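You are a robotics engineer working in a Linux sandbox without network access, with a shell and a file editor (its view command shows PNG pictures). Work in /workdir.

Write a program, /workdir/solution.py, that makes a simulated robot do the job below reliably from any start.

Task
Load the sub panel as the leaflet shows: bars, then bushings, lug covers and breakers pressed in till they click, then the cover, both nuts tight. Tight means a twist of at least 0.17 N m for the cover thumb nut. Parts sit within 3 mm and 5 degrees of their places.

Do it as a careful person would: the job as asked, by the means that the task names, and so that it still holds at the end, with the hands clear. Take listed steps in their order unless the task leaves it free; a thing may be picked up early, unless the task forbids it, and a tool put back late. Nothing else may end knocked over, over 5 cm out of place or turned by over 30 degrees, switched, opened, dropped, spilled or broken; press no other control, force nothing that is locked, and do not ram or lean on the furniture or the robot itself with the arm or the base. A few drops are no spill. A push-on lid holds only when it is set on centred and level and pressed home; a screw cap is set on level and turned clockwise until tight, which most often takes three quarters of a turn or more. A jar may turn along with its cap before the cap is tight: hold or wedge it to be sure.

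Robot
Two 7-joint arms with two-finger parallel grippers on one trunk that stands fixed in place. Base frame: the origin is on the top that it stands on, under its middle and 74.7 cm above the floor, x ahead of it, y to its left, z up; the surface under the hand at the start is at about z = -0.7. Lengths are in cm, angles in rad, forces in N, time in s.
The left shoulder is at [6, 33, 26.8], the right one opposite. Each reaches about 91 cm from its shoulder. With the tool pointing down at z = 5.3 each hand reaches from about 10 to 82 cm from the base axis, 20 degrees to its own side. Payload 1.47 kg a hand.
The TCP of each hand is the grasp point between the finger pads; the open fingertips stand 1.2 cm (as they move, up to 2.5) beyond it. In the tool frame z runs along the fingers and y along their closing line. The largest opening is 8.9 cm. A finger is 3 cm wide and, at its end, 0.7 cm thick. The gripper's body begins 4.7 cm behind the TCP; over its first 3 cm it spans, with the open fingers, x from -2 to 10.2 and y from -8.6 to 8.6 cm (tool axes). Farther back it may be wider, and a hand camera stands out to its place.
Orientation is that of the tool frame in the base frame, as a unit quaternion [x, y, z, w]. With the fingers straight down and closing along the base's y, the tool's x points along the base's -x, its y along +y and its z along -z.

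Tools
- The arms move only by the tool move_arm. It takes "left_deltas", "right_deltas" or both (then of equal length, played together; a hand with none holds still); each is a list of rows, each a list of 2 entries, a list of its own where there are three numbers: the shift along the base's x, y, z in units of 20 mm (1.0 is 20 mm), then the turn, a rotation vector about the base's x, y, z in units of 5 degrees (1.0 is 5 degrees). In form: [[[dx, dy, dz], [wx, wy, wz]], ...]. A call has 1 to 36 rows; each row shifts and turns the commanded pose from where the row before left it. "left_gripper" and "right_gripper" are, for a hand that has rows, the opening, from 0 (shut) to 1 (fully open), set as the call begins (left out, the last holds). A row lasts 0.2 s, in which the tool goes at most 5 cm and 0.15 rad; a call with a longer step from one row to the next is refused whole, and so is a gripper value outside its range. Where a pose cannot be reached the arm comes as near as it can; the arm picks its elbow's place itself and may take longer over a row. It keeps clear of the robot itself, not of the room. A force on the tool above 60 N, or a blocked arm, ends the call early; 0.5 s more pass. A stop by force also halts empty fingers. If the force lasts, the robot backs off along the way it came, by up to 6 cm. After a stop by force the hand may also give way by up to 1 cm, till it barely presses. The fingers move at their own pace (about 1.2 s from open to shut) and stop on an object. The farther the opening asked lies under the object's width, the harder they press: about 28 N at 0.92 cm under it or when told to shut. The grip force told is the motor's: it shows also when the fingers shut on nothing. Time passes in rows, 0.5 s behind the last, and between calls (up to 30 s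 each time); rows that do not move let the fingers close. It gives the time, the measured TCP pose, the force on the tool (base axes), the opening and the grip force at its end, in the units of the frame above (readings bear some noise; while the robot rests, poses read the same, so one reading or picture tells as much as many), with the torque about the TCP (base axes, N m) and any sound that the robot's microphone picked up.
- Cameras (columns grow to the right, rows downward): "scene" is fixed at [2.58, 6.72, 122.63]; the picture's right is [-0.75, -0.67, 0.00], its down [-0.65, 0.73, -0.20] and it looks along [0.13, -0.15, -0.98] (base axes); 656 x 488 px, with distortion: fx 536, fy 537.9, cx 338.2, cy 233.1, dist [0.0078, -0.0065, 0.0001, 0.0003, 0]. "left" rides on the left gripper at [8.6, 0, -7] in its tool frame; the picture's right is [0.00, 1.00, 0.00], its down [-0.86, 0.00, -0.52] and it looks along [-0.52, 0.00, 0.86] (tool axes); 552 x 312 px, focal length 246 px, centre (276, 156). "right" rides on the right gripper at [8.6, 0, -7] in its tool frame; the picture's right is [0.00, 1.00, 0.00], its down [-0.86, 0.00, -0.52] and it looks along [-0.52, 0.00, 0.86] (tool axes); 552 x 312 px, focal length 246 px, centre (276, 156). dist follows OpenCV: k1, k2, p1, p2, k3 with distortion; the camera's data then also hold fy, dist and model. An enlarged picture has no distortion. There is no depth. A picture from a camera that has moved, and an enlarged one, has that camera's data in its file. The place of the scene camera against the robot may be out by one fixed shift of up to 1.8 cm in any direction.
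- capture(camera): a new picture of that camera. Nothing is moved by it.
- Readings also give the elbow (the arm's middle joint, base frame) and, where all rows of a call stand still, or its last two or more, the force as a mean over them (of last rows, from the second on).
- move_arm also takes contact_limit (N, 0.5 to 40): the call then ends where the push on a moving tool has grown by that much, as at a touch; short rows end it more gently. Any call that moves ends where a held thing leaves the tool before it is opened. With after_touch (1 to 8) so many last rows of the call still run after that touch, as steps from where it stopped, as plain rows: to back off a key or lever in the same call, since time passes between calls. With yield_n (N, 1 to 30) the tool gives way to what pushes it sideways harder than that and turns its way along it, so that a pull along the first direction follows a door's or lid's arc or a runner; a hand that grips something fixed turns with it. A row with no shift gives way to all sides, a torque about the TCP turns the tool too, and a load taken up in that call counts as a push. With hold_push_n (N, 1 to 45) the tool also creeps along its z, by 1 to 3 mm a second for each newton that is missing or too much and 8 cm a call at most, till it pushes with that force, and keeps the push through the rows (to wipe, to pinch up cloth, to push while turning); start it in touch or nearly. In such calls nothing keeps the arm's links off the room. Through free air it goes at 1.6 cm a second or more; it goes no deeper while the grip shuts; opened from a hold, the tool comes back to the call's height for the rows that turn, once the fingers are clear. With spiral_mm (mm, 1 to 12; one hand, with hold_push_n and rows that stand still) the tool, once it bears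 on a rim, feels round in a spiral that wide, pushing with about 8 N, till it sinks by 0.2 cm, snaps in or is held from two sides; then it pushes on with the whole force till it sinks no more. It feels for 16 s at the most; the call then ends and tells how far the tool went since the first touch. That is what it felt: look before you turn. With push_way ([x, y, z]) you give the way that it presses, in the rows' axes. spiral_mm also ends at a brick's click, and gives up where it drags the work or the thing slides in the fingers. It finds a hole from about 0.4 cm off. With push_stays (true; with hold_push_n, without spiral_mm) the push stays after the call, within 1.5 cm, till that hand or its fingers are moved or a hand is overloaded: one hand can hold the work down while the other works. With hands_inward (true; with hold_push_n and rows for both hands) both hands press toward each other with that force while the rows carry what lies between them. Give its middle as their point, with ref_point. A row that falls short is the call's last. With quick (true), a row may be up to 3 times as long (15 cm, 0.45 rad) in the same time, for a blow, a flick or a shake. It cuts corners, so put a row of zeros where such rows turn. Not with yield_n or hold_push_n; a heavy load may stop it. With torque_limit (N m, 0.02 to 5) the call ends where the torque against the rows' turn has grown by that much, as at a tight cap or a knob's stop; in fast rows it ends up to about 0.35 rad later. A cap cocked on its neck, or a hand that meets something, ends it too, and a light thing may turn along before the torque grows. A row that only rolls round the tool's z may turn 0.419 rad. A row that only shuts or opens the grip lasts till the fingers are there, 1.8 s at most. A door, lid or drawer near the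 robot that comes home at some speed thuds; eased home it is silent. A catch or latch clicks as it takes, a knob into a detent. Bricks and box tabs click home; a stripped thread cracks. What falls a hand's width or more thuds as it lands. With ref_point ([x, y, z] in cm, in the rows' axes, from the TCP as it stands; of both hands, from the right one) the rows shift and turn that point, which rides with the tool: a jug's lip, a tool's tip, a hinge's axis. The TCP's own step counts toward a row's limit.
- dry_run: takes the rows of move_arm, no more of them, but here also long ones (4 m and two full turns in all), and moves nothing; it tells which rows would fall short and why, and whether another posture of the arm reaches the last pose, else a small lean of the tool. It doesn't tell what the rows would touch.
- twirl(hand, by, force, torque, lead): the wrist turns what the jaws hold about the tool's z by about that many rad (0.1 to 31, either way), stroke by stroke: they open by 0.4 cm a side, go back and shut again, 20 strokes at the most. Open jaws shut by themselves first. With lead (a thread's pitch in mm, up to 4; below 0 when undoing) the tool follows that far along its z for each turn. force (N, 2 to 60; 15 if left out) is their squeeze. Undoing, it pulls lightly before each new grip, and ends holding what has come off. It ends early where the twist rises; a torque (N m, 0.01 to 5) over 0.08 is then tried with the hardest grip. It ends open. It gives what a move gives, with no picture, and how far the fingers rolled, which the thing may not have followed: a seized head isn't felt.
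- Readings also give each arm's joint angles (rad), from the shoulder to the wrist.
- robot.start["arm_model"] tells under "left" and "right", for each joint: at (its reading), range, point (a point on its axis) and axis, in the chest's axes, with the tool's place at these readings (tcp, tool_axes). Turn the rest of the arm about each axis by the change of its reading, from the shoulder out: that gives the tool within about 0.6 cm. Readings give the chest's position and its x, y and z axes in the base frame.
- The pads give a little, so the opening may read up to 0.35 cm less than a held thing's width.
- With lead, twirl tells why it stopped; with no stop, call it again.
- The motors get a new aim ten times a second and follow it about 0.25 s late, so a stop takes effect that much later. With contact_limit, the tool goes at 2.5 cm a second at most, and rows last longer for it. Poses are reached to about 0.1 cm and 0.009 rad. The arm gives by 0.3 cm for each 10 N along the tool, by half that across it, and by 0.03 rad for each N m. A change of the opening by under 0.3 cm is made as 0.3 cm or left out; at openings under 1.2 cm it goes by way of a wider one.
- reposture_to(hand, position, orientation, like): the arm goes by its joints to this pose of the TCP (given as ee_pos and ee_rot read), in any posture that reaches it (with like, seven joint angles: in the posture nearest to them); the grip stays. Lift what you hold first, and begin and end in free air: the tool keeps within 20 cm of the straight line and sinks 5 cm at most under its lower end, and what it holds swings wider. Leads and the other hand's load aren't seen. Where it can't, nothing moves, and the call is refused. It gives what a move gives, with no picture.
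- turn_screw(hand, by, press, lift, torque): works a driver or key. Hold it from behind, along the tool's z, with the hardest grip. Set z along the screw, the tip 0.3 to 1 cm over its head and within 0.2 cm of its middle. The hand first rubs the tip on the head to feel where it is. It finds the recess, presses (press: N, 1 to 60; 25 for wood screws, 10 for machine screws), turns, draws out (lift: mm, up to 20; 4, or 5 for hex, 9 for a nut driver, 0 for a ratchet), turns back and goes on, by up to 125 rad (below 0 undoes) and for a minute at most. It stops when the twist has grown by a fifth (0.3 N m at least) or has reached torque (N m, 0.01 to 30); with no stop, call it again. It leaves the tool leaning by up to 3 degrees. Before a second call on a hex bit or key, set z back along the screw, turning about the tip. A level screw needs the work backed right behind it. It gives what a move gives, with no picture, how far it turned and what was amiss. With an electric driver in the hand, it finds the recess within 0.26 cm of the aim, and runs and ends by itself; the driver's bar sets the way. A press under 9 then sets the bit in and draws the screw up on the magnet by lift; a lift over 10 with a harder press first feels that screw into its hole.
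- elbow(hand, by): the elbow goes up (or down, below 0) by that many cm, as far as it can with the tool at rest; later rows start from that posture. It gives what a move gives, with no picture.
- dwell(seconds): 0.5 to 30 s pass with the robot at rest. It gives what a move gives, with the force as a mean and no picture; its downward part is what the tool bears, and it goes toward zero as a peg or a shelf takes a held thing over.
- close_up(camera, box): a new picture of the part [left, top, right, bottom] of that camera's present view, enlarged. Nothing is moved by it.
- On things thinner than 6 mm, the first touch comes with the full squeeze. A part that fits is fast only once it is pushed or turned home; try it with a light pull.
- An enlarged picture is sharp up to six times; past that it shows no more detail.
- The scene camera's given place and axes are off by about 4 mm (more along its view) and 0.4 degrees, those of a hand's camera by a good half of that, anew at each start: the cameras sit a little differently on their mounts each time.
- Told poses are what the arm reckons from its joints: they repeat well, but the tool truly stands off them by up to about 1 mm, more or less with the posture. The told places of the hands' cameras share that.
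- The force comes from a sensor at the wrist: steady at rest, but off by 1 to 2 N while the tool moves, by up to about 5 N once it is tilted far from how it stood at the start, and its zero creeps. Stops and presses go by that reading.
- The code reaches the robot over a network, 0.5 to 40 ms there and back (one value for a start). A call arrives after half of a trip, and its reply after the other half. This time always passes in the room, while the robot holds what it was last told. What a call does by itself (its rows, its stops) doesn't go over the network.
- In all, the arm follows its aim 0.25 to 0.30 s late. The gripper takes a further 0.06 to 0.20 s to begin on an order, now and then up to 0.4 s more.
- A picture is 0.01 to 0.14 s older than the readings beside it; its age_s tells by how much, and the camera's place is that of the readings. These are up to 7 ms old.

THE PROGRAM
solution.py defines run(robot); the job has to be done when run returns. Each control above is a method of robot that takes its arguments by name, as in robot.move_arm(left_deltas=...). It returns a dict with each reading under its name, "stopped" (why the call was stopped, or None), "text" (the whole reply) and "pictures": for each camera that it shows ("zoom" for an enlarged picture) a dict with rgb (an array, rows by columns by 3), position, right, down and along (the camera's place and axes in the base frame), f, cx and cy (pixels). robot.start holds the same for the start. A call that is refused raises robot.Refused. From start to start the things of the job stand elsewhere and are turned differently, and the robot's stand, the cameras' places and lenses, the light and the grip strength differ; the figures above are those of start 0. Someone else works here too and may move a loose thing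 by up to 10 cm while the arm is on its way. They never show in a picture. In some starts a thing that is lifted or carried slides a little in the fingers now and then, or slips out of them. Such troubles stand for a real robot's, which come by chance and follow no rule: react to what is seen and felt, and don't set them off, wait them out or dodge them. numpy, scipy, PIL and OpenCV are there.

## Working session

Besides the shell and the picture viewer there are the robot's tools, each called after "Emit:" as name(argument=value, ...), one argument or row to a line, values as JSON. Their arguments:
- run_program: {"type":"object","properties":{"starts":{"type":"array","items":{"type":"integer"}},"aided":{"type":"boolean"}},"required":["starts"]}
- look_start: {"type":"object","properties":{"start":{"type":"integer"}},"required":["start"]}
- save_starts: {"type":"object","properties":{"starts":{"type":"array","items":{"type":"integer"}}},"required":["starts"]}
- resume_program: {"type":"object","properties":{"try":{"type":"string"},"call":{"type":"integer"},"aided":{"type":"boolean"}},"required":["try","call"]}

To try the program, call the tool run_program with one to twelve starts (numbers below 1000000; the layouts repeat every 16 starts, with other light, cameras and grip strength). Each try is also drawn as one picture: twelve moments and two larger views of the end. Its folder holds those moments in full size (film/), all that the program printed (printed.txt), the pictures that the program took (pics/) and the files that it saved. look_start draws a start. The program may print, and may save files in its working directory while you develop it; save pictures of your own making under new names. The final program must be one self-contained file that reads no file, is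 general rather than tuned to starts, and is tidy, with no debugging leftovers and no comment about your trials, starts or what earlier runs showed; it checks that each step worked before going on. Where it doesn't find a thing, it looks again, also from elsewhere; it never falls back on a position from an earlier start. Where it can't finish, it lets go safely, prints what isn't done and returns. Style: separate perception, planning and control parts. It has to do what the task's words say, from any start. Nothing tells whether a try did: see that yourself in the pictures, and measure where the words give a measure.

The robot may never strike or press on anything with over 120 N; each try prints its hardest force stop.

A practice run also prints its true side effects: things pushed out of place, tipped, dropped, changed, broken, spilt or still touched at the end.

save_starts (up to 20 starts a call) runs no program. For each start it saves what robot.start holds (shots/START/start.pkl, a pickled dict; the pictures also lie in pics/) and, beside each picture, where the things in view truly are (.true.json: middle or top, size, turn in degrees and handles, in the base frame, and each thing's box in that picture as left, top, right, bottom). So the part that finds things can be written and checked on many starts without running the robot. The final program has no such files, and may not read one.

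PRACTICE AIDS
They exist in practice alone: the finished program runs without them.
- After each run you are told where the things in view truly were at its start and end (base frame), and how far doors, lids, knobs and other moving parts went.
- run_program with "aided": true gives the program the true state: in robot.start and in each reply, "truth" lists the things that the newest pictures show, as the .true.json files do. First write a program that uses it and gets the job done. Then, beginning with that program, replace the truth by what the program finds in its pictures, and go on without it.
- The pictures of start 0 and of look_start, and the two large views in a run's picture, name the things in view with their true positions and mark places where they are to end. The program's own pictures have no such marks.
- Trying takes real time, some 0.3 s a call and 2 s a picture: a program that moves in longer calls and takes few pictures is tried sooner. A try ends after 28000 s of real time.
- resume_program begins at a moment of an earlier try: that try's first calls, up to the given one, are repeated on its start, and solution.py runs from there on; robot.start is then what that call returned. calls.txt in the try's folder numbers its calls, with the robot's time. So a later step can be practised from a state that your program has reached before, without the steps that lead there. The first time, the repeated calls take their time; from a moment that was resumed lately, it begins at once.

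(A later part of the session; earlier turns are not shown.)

```bash
cd /workdir && cat src/e_grasp.py
```

```text
# =============================================================================
# Planning: grips, and moves of parts
# =============================================================================

RISE = 9.0      # a hand comes straight down on a part, and lifts it, by this much
STEEPEST = np.cos(np.radians(61))


@dataclass(frozen=True)
class Berth:
    """How much room is left round a grip, and how marginal a grip may be."""

    play: float     # how much wider than the part the fingers open
    margin: float   # how far they keep from all else
    fall: float     # how far above the table they may have to let go
    grips: int = 9  # how many grips from one direction are worth a try

    @property
    def headroom(self):
        """How far the fingers keep above the table."""
        return min(0.25, self.margin)


WIDE, USUAL, SNUG = Berth(1.0, 0.8, 0), Berth(1.0, 0.3, 0), Berth(0.4, 0.1, 0.7, 40)


@dataclass(frozen=True, eq=False)
class Grip:
    tool: np.ndarray    # in the part's frame
    width: float
    cost: float
    settle: float = 0.0  # how much farther the fingertips feel for the ground before they shut

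    def opening(self, berth):
        return round(min(OPEN, self.width + berth.play), 1)

    def lowest(self, poses):
        """The height of the gripper's lowest point, with the part at each of the poses."""
        return moved(poses @ self.tool, gripper_corners(self.width))[..., 2].min(-1)


@dataclass
class Reach:
    """A way for a hand to come down on a part that is, or is to be, at a pose."""

    cost: float
    pose: np.ndarray
    posture: np.ndarray     # with the tool raised
    opening: float
    stroke: int = 0         # degrees through which the hand has room to turn a nut there


@dataclass
class Move:
    """One hand takes a part and brings it to its seat, or to a better place on the table."""

    part: Part
    hand: object
    grip: Grip
    take: Reach
    leave: Reach
    seats: bool
    onward: float = 0.0     # the cost of the moves that have to follow
    then: object = None     # the move of the other hand, if that takes the part over in the air

    @property
    def cost(self):
        way = length((self.take.posture - self.leave.posture) * SWEEP)
        return self.grip.cost + self.take.cost + self.leave.cost + way + self.onward


def by_cost(options):
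    return sorted(options, key=lambda option: option.cost)


@lru_cache(maxsize=None)
def gripper_corners(width):
    points = np.concatenate([gripper_points(width, 3.0), gripper_points(min(OPEN, width + 1), 3.0)])
    return points[ConvexHull(points).vertices]


def edge_grip(lean, roll, cost, settle=0.0):
    """A grip on the cover from the inner side of a knob to the edge beside it.

    The pads press at unequal heights, which makes up for the weight of the far side.
    """
    knob, edge = np.array([0, KNOB_Y - 1.08, 2.5]), np.array([0, 9.0, 0])
    _, across, up = turn("x", -lean)[:3, :3].T
    width = (edge - knob) @ across
    tips = knob + across * width / 2 - up * (2.15 - 0.7 * settle) / up[2]
    tool = shift(*tips) @ turn("x", 180 - lean) @ turn("z", roll) @ shift(z=-fingertip(width))
    return Grip(tool, round(width, 2), cost, settle)


@lru_cache(maxsize=None)
def seating_grips(kind):
    width = 2 * kind.faces[0].halves[0, 1]
    grips = [Grip(shift(x, y, z) @ turn("y", 180 + lean) @ turn("z", roll) @ shift(z=-fingertip(width)),
                  width, abs(x) + 1.5 * abs(y) + abs(lean) / 10)
             for x, y, z in kind.holds for lean in kind.leans
             for roll in ((0, 180) if kind.folds in (1, 2) else (0,))]
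    if kind is COVER:
        grips += [edge_grip(lean, roll, cost, settle) for roll in (0, 180)
                  for lean, cost, settle in ((11, 0, 0), (7, 3, 0), (4, 10, 0.6))]
    return grips


def fingertip_grip(lean, x, y):
    """The shut fingertips set down on the origin, or a little beside it."""
    tool = turn("x", 180 + lean) @ shift(x, y - 0.6 * np.sign(lean), -fingertip(0))
    return Grip(tool, 0, abs(lean) / 8 + abs(x) + abs(y))


PRESSING = [fingertip_grip(lean, 0, 0) for lean in (0, -8, 8, -15, 15)]
DRAGGING = [fingertip_grip(0, x, y) for x in (0, -0.5, 0.5, -1, 1, -1.4, 1.4) for y in (0, -0.5, 0.5)]


def face_grips(kind, face, facing, step):
    """Grips on a face from one direction that give the pads enough to hold."""
    frame, half, is_round = next(face.solids())
    width, spans = 2 * half[1], (0.4 if is_round else half[0], half[2])
    x, z = (a.ravel() for a in np.meshgrid(*[stations(h + 0.1, 0.15) for h in spans]))
    patch = moved(inverse(facing), np.stack([x, 0 * x, z], 1))
    for aside in spread(6.299, step):
        under = patch[np.abs(patch[:, 0] - aside) < 1.5]
        for depth in (0.7, 0.85, 1.0, 1.2, 1.45, 1.8, 2.3, 3.0) if len(under) else ():
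            tip = under[:, 2].min() + depth
            held = under[under[:, 2] < tip]
            area = 4 * np.prod(spans) * len(held) / len(patch)
            lever = length((moved(frame @ facing, held).mean(0) - kind.middle[:3, 3]) @ frame[:3, [0, 2]])
            if area > 0.35 + 0.15 * lever and depth < np.ptp(under[:, 2]) + 0.8:
                cost = (3 + 0.8 * lever) / min(area, 5) + 0.1 * abs(aside - held[:, 0].mean())
                yield Grip(frame @ facing @ shift(aside, 0, tip - fingertip(width)), width, cost)


@lru_cache(maxsize=None)
def carrying_grips(kind):
    """For each way of turning the tool against the part, its grips, the firmest first."""
    if kind is COVER:
        return [[grip] for grip in seating_grips(kind)]
    fineness = 1 + (kind.folds not in (1, 2))
    ways = [by_cost(face_grips(kind, face, turn("y", pitch), 0.7 / fineness))
            for face in kind.faces for pitch in np.arange(0, 360, 15 / fineness)]
    return [[replace(grip, tool=grip.tool @ turn("z", roll)) for grip in grips]
            for grips in ways if grips for roll in (0, 180)]


@lru_cache(maxsize=None)
def passing_grips(kind):
    """Pairs of grips that share a part which is too thin to be turned over on the table.

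    The first comes from below the part or from its side, the second from above.
    """
    def grip(tips, width):
        return Grip(tips @ shift(z=-fingertip(width)), width, 0)

    frame, (long, wide, high), is_round = next(kind.faces[0].solids())
    if is_round:
        gives = [frame @ shift(z=-0.08), frame @ shift(z=-1.58) @ ON_SIDE @ shift(z=0.7)]
        gets = [frame @ shift(z=0.08) @ turn(axis, 180) for axis in "xy"]
        return [(grip(gives[a], 2 * wide), grip(gets[b], 2 * wide)) for a, b in ((0, 0), (0, 1), (1, 0))]
    if long < 4:
        return []
    get = grip(frame @ shift(x=-2.0, z=-0.1) @ turn("y", 180), 2 * wide)
    return [(grip(frame @ shift(x=x) @ turn("x", angle) @ shift(z=depth - 0.3), 2 * half), get)
            for x in (2.3, 4.5)
            for angle, half, depth in ((0, wide, high), (90, high, wide), (-90, high, wide))]


def points_down(tools, slant=0.6):
    """Whether each tool points down enough, with its closing line level enough."""
    return (tools[..., 2, 2] < -STEEPEST) & (np.abs(tools[..., 2, 1]) < slant)


def spares_part(kind, grip, pose):
    """Whether the fingers come down clear of the part, and shut on nothing but the face to hold."""
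    tool, shape = pose @ grip.tool, kind.shape.at(pose)
    descent = np.array([backed_off(tool, height) for height in np.arange(0, 6, 0.5)])
    return (shape.distance(moved(tool, fingers_shape(grip.width + 0.4).skin(0.4)), 1).min() > 0.15
            and shape.distance(moved(descent, fingers_shape(grip.width + 1.0).skin(0.6)), 1).min() > 0.3)


def backed_off(tools, height):
    """The tool poses raised by a height, in such a way that a part stays between the pads.

    Beside a column, whose foot bulges, the tool goes along its own axis.
    """
    tools, ways = tools.copy(), UP - tools[..., :3, 1] * tools[..., 2:3, 1]
    ways = np.where(COLUMNS.distance(tools[..., None, :3, 3]) < 8, -tools[..., :3, 2], ways)
    tools[..., :3, 3] += height * ways / ways[..., 2:]
    return tools


def cargo_points(opening, load=Shape()):
    """Points all over a hand and what it holds, in the tool's frame."""
    points = gripper_points(round(opening, 1))[::3]
    return np.concatenate([points, load.skin(1.5)]) if len(load.poses) else points


def with_strokes(reaches):
    """Those of the reaches, 10 degrees apart, about which the hand can turn to and fro."""
    for stroke, reach in itertools.product((90, 60, 30), reaches):
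        steps = (stroke + 10) // 20
        beside = sum(abs(heading(inverse(reach.pose) @ r.pose)) < 10 * steps + 5 for r in reaches)
        if beside > 2 * steps and abs(reach.posture[6]) < 2.7 - np.radians(stroke) / 2:
            yield replace(reach, stroke=stroke, cost=reach.cost + (90 - stroke) / 5)


class Planner:
    """Chooses hands, grips and postures; the idle arm is taken to be parked."""

    def __init__(self, hands, scene):
        self.hands, self.scene = hands, scene
        self.spurned = []   # poses of the tool at which something went wrong
        self.slippery = []  # grips with which the present part was lost

    def space(self, hand, but=None, other_posture=PARKED, headroom=0.0):
        other = next(h for h in self.hands if h is not hand).chain
        return Space(hand.chain, self.scene.room(but, headroom),
                     other.balls(other_posture[None])[0], other.radii)

    def viewpoint(self, hand, eye, target):
        """A posture from which the hand's camera looks at the target, or None."""
        space = self.space(hand)
        for _, _, track in space.tracks(looking(eye, target)[:, None], hand.posture):
            if abs(track[0, 0]) < 2.4 and space.clearance(track, cargo_points(OPEN))[0] > 2.5:
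                return track[0]
        return None

    def elbow_room(self, part, tools, opening, margin):
        """How far the gripper stays from all but the part, at each of the tool poses."""
        place = tools[:, :3, 3].mean(0)
        near = (self.scene.obstacles(part) + KEEP_OUT).near(place, 22)
        if not self.scene.is_over_panel(place):
            near += box(15.25, 8.75, (FLOOR, RIM)).at(self.scene.panel)
        room = near.distance(moved(tools, cargo_points(opening)), 1.5).min(1)
        for height, spacing in ((0, 0.35 if margin < 0.3 else 0.7), (2.5, 0.8), (5, 0.8)):
            clear = room > margin
            if clear.any():
                points = moved(backed_off(tools[clear], height), gripper_points(opening, spacing))
                room[clear] = np.minimum(room[clear], near.distance(points, 1.5).min(1))
        return room

    def reaches(self, hand, part, grip, poses, berth):
        """The hand's best way to each of the part's poses that it can reach with the grip."""
        tools, opening = poses @ grip.tool, grip.opening(berth)
        usable = np.flatnonzero(points_down(tools) & (length(tools[:, :3, 3] - hand.chain.shoulder) < 88))
        if len(usable):
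            ground = self.scene.ground(part.kind, poses[0])
            usable = usable[grip.lowest(poses[usable]) > ground + berth.headroom]
        if len(usable):
            room = self.elbow_room(part, tools[usable], opening, berth.margin)
            usable, room = usable[room > berth.margin], room[room > berth.margin]
        if not len(usable):
            return []
        paths = np.stack([backed_off(tools[usable], h) for h in (RISE, RISE / 2, 0)], 1)
        cameras, best = (paths[:, 0] @ CAMERA)[:, :3, 3], {}
        hidden = CASE.at(self.scene.panel).hides((poses[0] @ part.kind.middle)[:3, 3], cameras)
        for cost, k, track in self.space(hand, part).tracks(paths):
            failures = sum(length(gap(tool, paths[k, -1]) * (1, 1, 1, 4, 4, 4)) < 1.5
                           for tool in self.spurned)
            if k not in best and failures < 2:
                cost += 2 / (room[k] + 0.15) + 5 * (abs(paths[k, -1, 2, 1]) + failures) + 4 * hidden[k]
                cost += 2 * sum(other.width == grip.width for other in self.slippery)
                best[k] = Reach(cost, poses[usable[k]], track[0], opening)
        return by_cost(best.values())

    def way_out(self, part, grip):
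        """The shortest clear shift along the table after which the panel does not overhang the part."""
        overhang = box(15.75, 9.25, (-1, RIM)).at(self.scene.panel)
        near = self.scene.things(part).near(part.middle, 25)
        body = part.shape.skin(0.5)
        if overhang.distance(body).min() > 0 or part.middle[2] > self.scene.table + FLOOR:
            return np.zeros(3)
        load = np.concatenate([body, moved(part.pose @ grip.tool, gripper_points(grip.width))])
        room = min(0.2, near.distance(load).min() - 0.05)
        ways = np.array([turn("z", a)[:3, 0] for a in range(0, 360, 10)]) @ self.scene.panel[:3, :3].T
        for far in np.arange(0.4, 8, 0.4):
            ways = ways[near.distance(load + far * ways[:, None], 1).min(1, initial=1) > room]
            out = overhang.distance(body + far * ways[:, None]).min(1, initial=1)
            if (out > 0).any():
                return far * ways[np.argmax(out)]
        return np.zeros(3)

    def placings(self, part, seat):
        """For each hand and grip, the best way into the seat that leaves it in the camera's sight."""
        goals = self.scene.panel @ raised(seat.pose, seat.proud) @ part.kind.spins
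        case, found = CASE.at(self.scene.panel), []
        for hand, grip in itertools.product(self.hands, seating_grips(part.kind)):
            in_sight = [not case.hides((goal @ grip.tool @ CAMERA)[:3, 3], goal[None, :3, 3] + 0.5 * UP)[0]
                        for goal in goals]
            leaves = self.reaches(hand, part, grip, goals[in_sight], USUAL if seat.thread else SNUG)
            if seat.thread:
                leaves = by_cost(with_strokes(leaves))
            found += [(hand, grip, leave) for leave in leaves[:1]]
        return found

    def free_spots(self, part, hands):
        """Open places on the table that the hands all reach, the handiest first."""
        scene = self.scene
        x, y = np.meshgrid(np.arange(12, 66, 2.0), np.arange(-70, 71, 2.0))
        spots = np.stack([x.ravel(), y.ravel(), np.full(x.size, scene.table)], 1)
        near = scene.obstacles(part) + COLUMNS + BULK.at(scene.panel)
        size = length(part.kind.corners[:, :2]).max()
        room, headroom = (near.distance(spots + (0, 0, z), 25) for z in (1, 10))
        stretch = np.max([np.abs(length((spots - h.chain.shoulder)[:, :2]) - 42) for h in hands], 0)
        cost = (0.6 * np.maximum(0, size + 7 - room) + 0.3 * np.maximum(0, 12 - headroom)
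                + 0.3 * np.maximum(0, stretch - 12) + 0.02 * length(spots - part.middle)
                + 0.03 * length(spots - scene.panel[:3, 3]))
        cost[(room < size + 1.5) | (stretch > 28) | (scene.top.distance(spots) > -12)] = np.inf
        for _ in range(8):
            if np.isfinite(cost.min()):
                spot = spots[np.argmin(cost)]
                cost[length(spots - spot) < 7] = np.inf
                yield shift(*spot)

    def takings(self, hand, part, pose, lying, berth):
        """Grips with which the hand can lift the part from a pose, and put it down as it is to lie."""
        poses, ground = pose @ part.kind.spins, self.scene.ground(part.kind, pose)
        space, found = self.space(hand, part), []
        for grips in carrying_grips(part.kind):
            tool = grips[0].tool
            usable = poses[points_down(poses @ tool) & points_down(lying @ tool, 0.1)]
            if len(usable) and space.tracks((usable[::len(usable) // 9 + 1] @ tool)[:, None]):
                grips = [g for g in grips if g.lowest(lying) > 0.3 - berth.fall
                         and g.lowest(usable).max() > ground + berth.headroom]
                options = ((grip, take) for grip in grips[:3] + grips[3::len(grips) // berth.grips + 1]
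                           for take in self.reaches(hand, part, grip, usable, berth)[:1]
                           if spares_part(part.kind, grip, take.pose))
                found += itertools.islice(options, 1)
        return sorted(found, key=lambda f: f[0].cost + f[1].cost)[:4]

    def stagings(self, hand, part, pose, lying, partners, berth):
        """Moves of the part from a pose to open places that the partners reach too, best first."""
        takings = self.takings(hand, part, pose, lying, berth)
        for spot in self.free_spots(part, {hand, *partners}) if takings else ():
            goals, moves = np.array([spot @ turn("z", a) @ lying for a in range(0, 360, 30)]), []
            for grip, take in takings:
                fall = np.clip(0.6 - grip.lowest(lying), 0, berth.fall)
                moves += [Move(part, hand, grip, take, leave, False)
                          for leave in self.reaches(hand, part, grip, raised(goals, fall), WIDE)]
            while moves:
                best = by_cost(moves)[0]
                yield best
                moves = [m for m in moves if length(gap(best.leave.pose, m.leave.pose)[3:]) > 1.2]

    def presentings(self, hand, part, grip, poses):
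        """By the number of the pose: cost and postures of a way along the tool to the part in the air."""
        space, cargo, found = self.space(hand, part), cargo_points(grip.opening(USUAL)), {}
        paths = np.stack([poses @ grip.tool @ shift(z=-back) for back in (RISE, RISE / 2, 0)], 1)
        for cost, k, track in space.tracks(paths):
            if k not in found and space.clearance(track, cargo).min() > 2.5:
                found[k] = cost, track
        return found

    def meetings(self, part, giver, give, taker, get):
        """Pairs of reaches with which both hands hold the part in the air, low over open table first."""
        ways = np.array([turn("z", yaw) @ turn("x", tilt) @ turn("z", roll) for yaw in range(0, 360, 30)
                         for tilt in (45, 90) for roll in range(0, 360, 90)])
        for hand, grip in ((giver, give), (taker, get)):
            along = (ways @ grip.tool)[:, :3, 2]
            ways = ways[(along[:, 2] < 0.1) & (along[:, 1] * hand.chain.side < -0.3)]
        spots = [raised(spot, 16) for spot in self.free_spots(part, self.hands)]
        for spot in spots + [shift(x, 0, self.scene.table + 26) for x in (40, 30)]:
            poses = spot @ ways
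            offers = self.presentings(giver, part, give, poses)
            accepts = self.presentings(taker, part, get, poses) if offers else {}
            for k in sorted(offers.keys() & accepts.keys(), key=lambda k: offers[k][0] + accepts[k][0]):
                offer = Reach(offers[k][0], poses[k], offers[k][1][-1], give.opening(USUAL))
                accept = Reach(accepts[k][0], poses[k], accepts[k][1][0], get.opening(USUAL))
                if self.space(taker, part, offer.posture).link_clearance(accept.posture[None])[0] > 2.5:
                    yield offer, accept

    def passes(self, part, pose, berth):
        """For each hand, a move in which it passes the part to the other, which sets it down upright."""
        upright = np.array([turn("z", a) @ part.kind.lying(SAME) for a in range(0, 360, 30)])
        for giver, taker in (self.hands, self.hands[::-1]):
            moves = (Move(part, giver, give, take, offer, False, accept.cost + leave.cost,
                          Move(part, taker, get, accept, leave, False))
                     for give, get in passing_grips(part.kind)
                     for take in self.reaches(giver, part, give, pose @ part.kind.spins, berth)[:1]
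                     for hands in (self.hands, [taker]) for spot in self.free_spots(part, hands)
                     for leave in self.reaches(taker, part, get, spot @ upright, WIDE)[:1]
                     for offer, accept in self.meetings(part, giver, give, taker, get))
            yield from itertools.islice(moves, 1)

    def with_onward_costs(self, moves, placings, stops):
        """Those of the moves from which the seat can be reached with so many more stops."""
        for move in moves:
            pose = self.scene.settled(move.part.kind, move.leave.pose)
            for onward in by_cost(self.first_moves(move.part, pose, placings, stops))[:1]:
                yield replace(move, onward=onward.cost)

    def first_moves(self, part, pose, placings, stops, berth=USUAL):
        """The first moves on ways from a pose to the seat, with so many stops on the table."""
        kind, seaters = part.kind, {hand for hand, _, _ in placings}
        if not stops:
            return [Move(part, hand, grip, take, leave, True) for hand, grip, leave in placings
                    if pose[2, 2] > 0.8
                    for take in self.reaches(hand, part, grip, pose @ kind.spins, berth)[:1]]
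        for attitude in sorted(kind.attitudes, key=lambda a: (-round(a[2, 2]), -a[2, :3] @ pose[2, :3])):
            if attitude[2, 2] < max(pose[2, 2], 2 - stops) - 0.6:
                break
            moves = []
            for hand in self.hands:
                options = self.stagings(hand, part, pose, kind.lying(attitude),
                                        () if hand in seaters or stops > 1 else seaters, berth)
                options = itertools.islice(options, 24 if stops == 1 else 8)
                useful = options if stops > 2 else self.with_onward_costs(options, placings, stops - 1)
                moves += itertools.islice(useful, 3)
            if moves:
                return moves
        return list(self.passes(part, pose, berth)) if stops == 1 else []

    def touches(self, part, grips):
        """Moves that set a hand's shut fingertips on top of the part, the best first."""
        top = shift(*part.middle[:2], moved(part.pose, part.kind.corners)[:, 2].max())
        poses = np.array([top @ turn("z", heading(self.scene.panel) + a) for a in range(0, 360, 10)])
        moves = []
        for hand, grip in itertools.product(self.hands, grips):
            for reach in self.reaches(hand, part, grip, poses, SNUG):
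                tool = inverse(part.pose) @ reach.pose @ grip.tool
                take = replace(reach, pose=part.pose)
                moves.append(Move(part, hand, replace(grip, tool=tool), take, take, False))
        return sorted(moves, key=lambda m: m.cost + length(m.take.posture - m.hand.posture))

    def drags(self, part):
        """Moves that draw the part by its top out of a tight place, toward the open; the hand may turn."""
        def openness(step):
            return near.distance(part.middle + step[:3] + np.outer((0, 2), UP)).mean()

        near = (self.scene.obstacles(part) + COLUMNS).near(part.middle, 25)
        body, shares, found = part.kind.shape.skin(0.5), np.linspace(0, 1, 11)[:, None], []
        room = min(0.3, near.distance(moved(part.pose, body)).min() - 0.05)
        steps = [(*far * turn("z", a)[:3, 0], 0, 0, yaw) for a in range(0, 360, 10)
                 for far in (1.2, 2, 3, 5) for yaw in (0, -0.25, 0.25, -0.5, 0.5, -0.75, 0.75)]
        steps = np.array(sorted(steps, key=openness, reverse=True))
        useful = np.array([openness(step) for step in steps]) > openness(np.zeros(3)) + 0.2
        for move in self.touches(part, DRAGGING)[:12]:
            tool = part.pose @ move.grip.tool
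            ends = np.flatnonzero(useful & (self.elbow_room(part, nudged(tool, steps), 0, 0.2) > 0.2))
            paths = ((k, nudged(tool, shares * steps[k]) @ inverse(move.grip.tool)) for k in ends)
            found += itertools.islice(
                ((k, replace(move, leave=replace(move.take, pose=path[-1]))) for k, path in paths
                 if near.distance(moved(path, body), 1).min() > room
                 and len(self.reaches(move.hand, part, move.grip, path, SNUG)) == len(path)), 1)
        return [move for _, move in sorted(found, key=lambda option: option[0])]

    def move(self, parts, seat, stops=0):
        """The next move toward the seat, for whichever of the parts gets there most easily.

        The part is to make at least so many stops on the table.
        """
        placings = self.placings(parts[0], seat)
        if not placings:
            raise Stuck(f"no hand reaches the seat of the {seat.kind.name}")
        for berth, count in (*itertools.product((USUAL, SNUG), range(stops, 3)), (USUAL, 3), (SNUG, 3)):
            moves = [m for p in parts for m in self.first_moves(p, p.pose, placings, count, berth)]
            if moves:
                return by_cost(moves)[0]
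        for move in itertools.chain(*map(self.drags, parts)):
            return move
        raise Stuck(f"no hand can get hold of the {seat.kind.name}")

    def hemmed_in(self, part):
        """Whether the part will be hard to get hold of once the cover is on."""
        cover = COVER.shape.at(raised(self.scene.panel, RIM))
        later = Planner(self.hands, replace(self.scene, fixtures=self.scene.fixtures + cover))
        return cover.distance(part.middle, 20) < 16 and not any(
            later.takings(hand, part, part.pose, part.kind.lying(SAME), USUAL) for hand in self.hands)
```

```bash
cd /workdir && cat src/g_skills.py src/h_job.py
```

```text
# =============================================================================
# Control: skills
# =============================================================================

class Skills:
    """Carries out what the planner chose, and checks it by sight and touch.

    Throughout, held is the pose of the gripped part in the tool's frame.
    """

    def __init__(self, rig, planner, scene):
        self.rig, self.planner, self.scene = rig, planner, scene

    def travel(self, hand, posture, part=None, held=None):
        """Bring an arm to a posture by a clear way, above anything that may lie about unseen."""
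        load = Shape() if held is None else part.kind.shape.at(held)
        space = self.planner.space(hand, part, self.rig.other(hand).posture, headroom=4.5)
        for stop in space.route(hand.posture, posture, cargo_points(hand.opening, load)):
            hand.swing(stop)

    def park(self, hand):
        if np.abs(hand.posture - PARKED).max() > 0.1:
            self.travel(hand, PARKED)

    def go(self, hand, posture):
        """Bring an empty hand to a posture, with the other arm out of its way."""
        self.park(self.rig.other(hand))
        self.travel(hand, posture)

    def look_from(self, hand, posture, subject=None):
        """One enlarged view of a subject, or else views of all that shows from a posture."""
        self.go(hand, posture)
        if hand.opening < OPEN - 0.1:
            hand.set_opening(OPEN)
        return hand.tiles() if subject is None else [hand.focus(subject, 0.5)]

    def look_around(self, hand, stations, subject=None):
        """Views from each (eye, target) station that the hand's camera can be brought to."""
        views = []
        for eye, target in stations:
            posture = self.planner.viewpoint(hand, eye, target)
            if posture is not None:
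                with suppress(NoWay):
                    views += self.look_from(hand, posture, subject)
        return views

    def glance(self, hand, part, margin):
        """A list with an enlarged view of the part; an empty one if known things hide it."""
        hidden = self.scene.around(part).hides((hand.pose @ CAMERA)[:3, 3], part.shape.skin(0.5))
        return [hand.focus(part.shape, margin)] if hidden.mean() < 0.6 else []

    def approach(self, move, short=0.0):
        """Bring the fingers down to the part, or to a height short of it, by sight where it shows."""
        hand, part, kind = move.hand, move.part, move.part.kind
        part.pose, blockers = move.take.pose, self.scene.around(part)
        views = self.glance(hand, part, 2.0)
        for view in views:
            self.scene.correct(part, *recognise(kind, part.pose, view, blockers))
        if part.kind is not kind or length(gap(move.take.pose, part.pose) * (1, 1, 1, 5, 5, 5)) > 1.2:
            raise Trouble(f"the {kind.name} lies otherwise than was thought")
        for start, end in ((RISE, RISE / 2), (RISE / 2, short)):
            tool = part.pose @ move.grip.tool
            hand.glide(backed_off(tool, start))
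            hand.feel(backed_off(tool, end), pace=0.4)
            if length(gap(hand.pose, backed_off(tool, end)) * (1, 1, 1, 5, 5, 5)) > 0.45:
                self.planner.spurned.append(tool)
                raise Lost(f"the fingers did not get to the {kind.name}")
            views += self.glance(hand, part, 1.0)
            part.pose = pinpoint(kind, part.pose, views, blockers)
        hand.align(backed_off(part.pose @ move.grip.tool, short))

    def hover(self, move):
        """Bring the empty hand over the part, ready to come down on it."""
        move.hand.set_opening(move.take.opening if move.grip.width else 0)
        try:
            self.go(move.hand, move.take.posture)
        except NoWay:
            self.planner.spurned.append(move.take.pose @ move.grip.tool)
            raise

    def pick(self, move):
        """Grip and lift the part; give how it is held."""
        hand, grip, part = move.hand, move.grip, move.part
        self.hover(move)
        try:
            self.approach(move)
            if grip.settle:
                hand.feel(raised(hand.pose, -grip.settle), 4.0)
            taken = hand.grasp(grip.width)
            views = self.glance(hand, part, 1.0)
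            held = inverse(hand.pose) @ pinpoint(part.kind, part.pose, views, self.scene.around(part))
            if not (taken and self.lift(move)):
                self.planner.spurned.append(part.pose @ grip.tool)
                raise Lost(f"the {part.kind.name} could not be lifted")
        except Trouble:
            self.let_go(hand, move.take)
            raise
        self.withdraw(hand, move.take)
        return twist(gap(SAME, held @ grip.tool) * (1, 0, 1, 0, 1, 0)) @ inverse(grip.tool)

    def lift(self, move):
        """Draw the gripped part out from under the panel if need be; tell whether it then came up."""
        hand, way = move.hand, self.planner.way_out(move.part, move.grip)
        if way.any():
            hand.feel(shift(*way) @ hand.pose, 12.0, 0.3)
            move.take.pose = shift(*way) @ move.take.pose
        return hand.feel(backed_off(hand.pose, 2.0), 16.0, 0.3) > -1.0

    def withdraw(self, hand, reach):
        """Back the hand off to the height from which it came down."""
        height = hand.chain.tool(reach.posture[None])[0, 2, 3] - hand.height
        if height > 0.5:
            hand.glide(backed_off(hand.pose, height))

    def let_go(self, hand, reach):
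        hand.set_opening(max(reach.opening, hand.opening + 0.4 * hand.holding))
        self.withdraw(hand, reach)

    def set_down(self, move, held, reach):
        """Lower the part till it stands on the table, and let go of it."""
        hand, part, tool = move.hand, move.part, reach.pose @ inverse(held)
        self.travel(hand, reach.posture, part, held)
        hand.glide(backed_off(tool, RISE))
        short = hand.feel(backed_off(tool, 1.5), 5.0, 0.4) + 1.5
        if short < 1.8:
            short = hand.feel(backed_off(tool, -0.5), 4.0) - 0.5
        if short > 1.2 and reach is not move.take:
            self.scene.strays += box(2, 2, (0, 2.5)).at(shift(*tool[:2, 3], self.scene.table))
            raise Trouble(f"the {part.kind.name} met something above the table")
        part.pose = reach.pose if reach is move.take else self.scene.settled(part.kind, reach.pose)
        self.let_go(hand, reach)

    def hand_over(self, move, held):
        """Pass the part to the other hand in the air; whichever hand ends up empty is parked."""
        giver, taker, part, grip = move.hand, move.then.hand, move.part, move.then.grip
        self.travel(giver, move.leave.posture, part, held)
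        part.pose = giver.pose @ held
        taker.set_opening(move.then.take.opening)
        self.travel(taker, move.then.take.posture)
        taker.feel(part.pose @ grip.tool @ shift(z=-2.0), 6.0, 0.4)
        taker.feel(part.pose @ grip.tool, 3.0)
        taken = taker.grasp(grip.width)
        empty = giver if taken else taker
        empty.set_opening((move.take if taken else move.then.take).opening)
        empty.glide(empty.pose @ shift(z=-RISE), 1.0)
        self.park(empty)
        if not taken:
            raise Trouble(f"the other hand did not get hold of the {part.kind.name}")

    def measure(self, hand, part, held, goal):
        """How the part is held and where its seat is, seen from one posture."""
        scene, shape, pose = self.scene, part.kind.shape, hand.pose @ held
        view = hand.focus(shape.at(pose), 1.0)
        pose, support = find_in_hand(part.kind, pose, view, scene.things(part).near(pose[:3, 3], 20))
        if not hand.holding:
            raise Lost(f"the {part.kind.name} is no longer in the fingers")
        if support < 0.3:
            raise Trouble(f"the {part.kind.name} does not show in the fingers as it should")
        view = hand.focus(shape.at(goal), 5.0)
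        panel, support = fit(scene.loaded_panel(), scene.panel, [view], (0.2, 0.2, 0.2, 0, 0, 0),
                             shape.at(pose).grown(0.15), 0.3, 0.25)
        if support > 0.3:
            goal = panel @ inverse(scene.panel) @ goal
        return inverse(hand.pose) @ pose, goal

    def present(self, move, held, seat):
        """Bring the part just over its seat, and measure there."""
        hand, part, seen = move.hand, move.part, held
        place = raised(move.leave.pose, -seat.proud)
        beside = shift(*self.scene.panel[:3, 0] * seat.aside) @ place
        self.travel(hand, move.leave.posture, part, held)
        hand.glide(raised(beside, RISE) @ inverse(held))
        for height in (2.3, 1.0) if part.kind is COVER else (1.0,):
            if hand.feel(raised(beside, seat.lead + height) @ inverse(seen), 6.0, 0.4) > 0.5:
                raise Trouble(f"the {part.kind.name} met something above its seat")
            seen, goal = self.measure(hand, part, seen, place)
        slip = np.abs(gap(held @ move.grip.tool, seen @ move.grip.tool))
        if slip[0] > 0.5 or slip[4] > 0.12:
            raise Trouble(f"the {part.kind.name} has moved in the fingers")
        return seen, goal

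    def insert(self, move, held, seat):
        """Set the held part into its seat, press or screw it home, and let go of it."""
        hand, part, clicks = move.hand, move.part, self.rig.clicks
        seen, goal = self.present(move, held, seat)
        tool = goal @ inverse(seen)
        idle = hand.find_way_in(raised(tool, seat.thread), seat.lead - seat.thread)
        home = (not seat.clicks or self.rig.clicks > clicks
                or hand.press((goal @ move.grip.tool)[2, 3] - 0.3, idle, 15 if seat.proud else 49))
        hand.relax(idle)
        if not home and not seat.proud:
            raise Trouble(f"the {part.kind.name} does not click in")
        part.pose = goal
        if seat.thread:
            home = hand.screw_down(goal @ move.grip.tool, seat.thread, move.grip.width,
                                   move.leave.stroke)
        self.let_go(hand, move.leave)
        if not home and seat.proud:
            hand, home = self.press_home(part)
        self.inspect(hand, part)
        if not home:
            raise Trouble(f"the {part.kind.name} is not home")
        part.seated = True

    def press_home(self, part):
        """Press on a part in its seat; give the hand that did, and whether the part clicked."""
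        clicks, moves = self.rig.clicks, self.planner.touches(part, PRESSING)
        if not moves:
            raise Trouble(f"no hand can press on the {part.kind.name}")
        hand, tool = moves[0].hand, part.pose @ moves[0].grip.tool
        self.hover(moves[0])
        try:
            hand.glide(backed_off(tool, RISE - 1))
            hand.feel(backed_off(tool, 1.0), pace=0.4)
            idle = hand.force
            if hand.feel(backed_off(tool, -0.4), 4.0) > 1.2:
                raise Lost(f"the fingertips met something above the {part.kind.name}")
            home = self.rig.clicks > clicks or hand.press(hand.height - 0.8, idle)
            hand.relax(idle)
        finally:
            self.withdraw(hand, moves[0].take)
        return hand, home

    def drag(self, move):
        """Set the shut fingertips flat on the part, and draw it along the table."""
        hand, part = move.hand, move.part
        step = gap(move.take.pose @ move.grip.tool, move.leave.pose @ move.grip.tool)
        self.hover(move)
        try:
            self.approach(move, 0.7)
            idle = hand.force
            if hand.feel(raised(hand.pose, -1.4), 3.0, 0.06) < 0.15:
                raise Lost(f"the fingertips did not touch the {part.kind.name}")
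            for _ in range(4):
                hand.bear(4.0, idle)
                hand.play([step / 20] * 5, contact_limit=12.0)
            part.pose = move.leave.pose
        finally:
            self.withdraw(hand, move.take)

    def inspect(self, hand, part):
        """Make sure by sight that the part has stayed in its seat."""
        view = hand.focus(part.shape, 1.5)
        if not shows_at(part.kind, part.pose, view, self.scene.around(part)):
            raise Lost(f"the {part.kind.name} does not show in its seat")

    def perform(self, move, seat):
        """Make one move; if it fails with the part still in the fingers, put the part back."""
        if not move.grip.width:
            return self.drag(move)
        held = self.pick(move)
        try:
            if move.then:
                self.hand_over(move, held)
                move, held = replace(move.then, take=move.then.leave), inverse(move.then.grip.tool)
            if move.seats:
                self.insert(move, held, seat)
            else:
                self.set_down(move, held, move.leave)
        except Trouble:
            if move.hand.holding:
                self.planner.spurned.append(move.leave.pose @ move.grip.tool)
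            self.withdraw(move.hand, move.leave)
            if move.hand.holding:
                self.set_down(move, held, move.take)
            raise


# =============================================================================
# The job
# =============================================================================

# Places over its own half of the table from which each hand overlooks it.
LOOKOUTS = ((16, 62), (48, 60), (52, 30), (20, 16))
SIDES = ((-1, 0), (0, 1), (1, 0), (0, -1))
WORK_AREA = box((-8, 72), 85, 500)
TRIES = 14


@contextmanager
def second_chance():
    """Report a trouble and go on, unless there is no way on."""
    try:
        yield
    except Stuck:
        raise
    except Trouble as trouble:
        print(f"Trying again: {trouble}.")


class Job:
    def __init__(self, robot):
        self.rig = Rig(robot)
        self.hands = list(self.rig.hands.values())
        self.scene = Scene()
        self.planner = Planner(self.hands, self.scene)
        self.skills = Skills(self.rig, self.planner, self.scene)

    def overlook(self, height=47):
        """Views of the whole table."""
        views = []
        for hand in self.hands[::-1]:
            side = hand.chain.side
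            views += self.skills.look_around(
                hand, [((x, y * side, height), (0.7 * x + 9.6, 0.9 * y * side, 0))
                       for x, y in (*LOOKOUTS, (34 - 14 * side, 0))])
            hand.lens.learn_colours(views)
        return views

    def locate_panel(self):
        """Find the panel and true the cameras on it; give all the views taken."""
        scene = self.scene
        for height in (47, 42, 51):
            try:
                views = self.overlook(height)
                panel = find_panel(TableMap(views, scene.table, box((-8, 60), 60, 500), 0.5))
                eyes = moved(panel, np.array([(-18, 0, 0), (0, 10, 0), (18, 0, 0), (0, -10, 0)]))
                stations = [self.skills.look_around(hand, [(eye + (height - 9) * UP, panel[:3, 3] + 4 * UP)])
                            for hand in self.hands for eye in eyes]
                scene.panel = calibrate(panel, [station for station in stations if station])
                scene.table = scene.panel[2, 3]
                return sum(stations, views)
            except Trouble as trouble:
                print(f"Looking again: {trouble}.")
        raise Stuck("the panel was not found")

    def survey(self):
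        """Find all that is on the table; till then, keep high above it."""
        scene = self.scene
        scene.strays = box((-10, 90), 120, (-5, 11)) + box((49, 90), 120, (0, 28))
        views = self.locate_panel()
        chart = TableMap(views, scene.table, box((-12, 90), 110, 500), 0.5)
        scene.top = chart.table_top()
        scene.fixtures, scene.strays = find_leaflet(chart, scene.footprints()), Shape()
        scene.review(views, WORK_AREA)
        for patch in scene.strays.poses[:8]:
            if scene.missing():
                self.search(patch[:3, 3])

    def views_of(self, subject, height, aside):
        """Enlarged views of a box from all four sides, as far as the hands get there."""
        frame, views = subject.poses[0], []
        for x, y in SIDES:
            eyes = [frame[:3, 3] + height * UP + frame[:3, :2] @ (x, y) * far for far in (aside, aside / 3)]
            hands = sorted(self.hands, key=lambda hand: -length(hand.posture - PARKED))
            tries = (self.skills.look_around(hand, [(eye, frame[:3, 3])], subject)
                     for eye in eyes for hand in hands)
            views += next(filter(None, tries), [])
        return views

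    def search(self, place):
        """Look from several sides at what lies on the table round a place."""
        target, views = np.append(place[:2], self.scene.table), []
        stations = [(target + (12 * x, 12 * y, 32), target + (4 * y, 4 * x, 0)) for x, y in SIDES]
        for hand in sorted(self.hands, key=lambda h: abs(length((target - h.chain.shoulder)[:2]) - 35)):
            if len(views) < 12:
                views += self.skills.look_around(hand, stations)
        if views:
            self.scene.review(views, cylinder(*place[:2], 46, (-500, 500)))

    def table_clues(self, kind, known, place, reach):
        """Spots where a part of the kind has newly shown, then those of unknown things, nearest first."""
        for part in set(self.scene.loose(kind)) - known:
            self.scene.parts.remove(part)
            yield part.middle
        spots = [frame[:3, 3] + UP for frame, half, _ in self.scene.strays.solids()
                 if length(half[:2]) < kind.radius + 4 and length(frame[:2, 3] - place[:2]) < reach]
        yield from sorted(spots, key=lambda spot: length(spot - place))[:5]

    def clues(self, kind, place):
        """Spots at which a part may be that was last seen at a place, from ever farther afield."""
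        scene, known = self.scene, set(self.scene.parts)
        self.search(place)
        yield from self.table_clues(kind, known, place, 20)
        regions = [box(12, 12, (0, RIM + 2)).at(shift(*place[:2], scene.table))]
        if kind is not COVER:
            regions = sorted(scene.trays(), key=lambda tray: tray.distance(place, 100)) + regions
        for region in regions:
            if region.distance(place, 100) < 25:
                views = self.views_of(region.grown(kind.radius / 2), 22 + kind.radius, 7)
                part, support = scene.spot(kind, region, views)
                if support > 0.3:
                    yield part.middle
        scene.review(self.overlook(RANDOM.uniform(42, 51)), WORK_AREA)
        yield from self.table_clues(kind, known, place, np.inf)

    def recover(self, kind, place):
        """Look for a missing part, and closely at how it lies."""
        for spot in self.clues(kind, place):
            subject = box(kind.radius + 1, kind.radius + 1, 1).at(shift(*spot))
            aside = 7 if self.scene.is_over_panel(spot) else 13
            views = self.views_of(subject, max(20, 2 * kind.radius), aside)
            part, support = self.scene.spot(kind, box(2.5, 2.5, 2.5).at(shift(*spot)), views)
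            if support > 0.5:
                return self.scene.parts.append(part)

    def find(self, kind):
        """The loose parts of a kind. If none is known, look all over."""
        for height in (42, 51):
            if not self.scene.loose(kind):
                self.scene.review(self.overlook(height), WORK_AREA)
            if not self.scene.loose(kind):
                self.recover(kind, self.scene.panel[:3, 3])
        if not self.scene.loose(kind):
            raise Stuck(f"the {kind.name} was not found")
        return self.scene.loose(kind)

    def next_move(self, seat):
        """Plan a move toward the seat. If there seems to be none, look again, and at last trust to touch."""
        scene = self.scene
        for trusting in (False, True):
            parts = self.find(seat.kind)
            with suppress(Stuck):
                return self.planner.move(parts, seat)
            self.planner.spurned.clear()
            for part in parts:
                scene.parts.remove(part)
                self.recover(part.kind, part.middle)
                if trusting:
                    scene.strays = scene.strays[length(scene.strays.poses[:, :3, 3] - part.middle) > 15]
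        return self.planner.move(self.find(seat.kind), seat)

    def attempt(self, move, seat):
        """Make a move; if the part was dragged or got lost, look where it has got to."""
        try:
            self.skills.perform(move, seat)
            if move.grip.width:
                return
        except Lost as trouble:
            print(f"Looking again: {trouble}.")
            self.planner.slippery.append(move.grip)
        self.scene.parts.remove(move.part)
        hand = max(self.hands, key=lambda hand: length(hand.posture - PARKED))
        self.recover(move.part.kind, (hand.pose @ inverse(move.grip.tool))[:3, 3])

    def free_nuts(self):
        """Bring the nuts into the open that the cover would hem in."""
        seat = next(seat for seat in SEATS if seat.kind is NUT)
        with suppress(Stuck):
            for _ in range(TRIES):
                parts = [part for part in self.scene.loose(NUT) if self.planner.hemmed_in(part)]
                if not parts:
                    return
                with second_chance():
                    self.attempt(self.planner.move(parts, seat, stops=1), seat)

    def install(self, seat):
        """Bring a part to its seat, by way of other places on the table where it has to."""
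        if seat.kind is COVER:
            self.free_nuts()
        self.planner.slippery.clear()
        for _ in range(TRIES):
            with second_chance():
                move = self.next_move(seat)
                self.attempt(move, seat)
                if move.part.seated:
                    return
        raise Stuck(f"the {seat.kind.name} could not be seated")

    def stand_back(self):
        """Leave both hands empty and clear of the work."""
        for hand in self.hands:
            try:
                if hand.holding:
                    hand.feel(raised(hand.pose, self.scene.table - hand.height), 4.0, 0.3)
                    hand.set_opening(hand.opening + 0.6)
                    hand.glide(backed_off(hand.pose, RISE))
                self.skills.park(hand)
            except Trouble as trouble:
                print(f"The {hand.name} arm stays where it is: {trouble}.")


def run(robot):
    job, to_do = Job(robot), list(SEATS)
    try:
        job.survey()
        while to_do:
            job.install(to_do[0])
            to_do.pop(0)
        print("The panel is loaded and both nuts are tight.")
    except Trouble as trouble:
        print(f"Stopped, because {trouble}. Not fitted: {', '.join(s.kind.name for s in to_do)}.")
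    job.stand_back()
```

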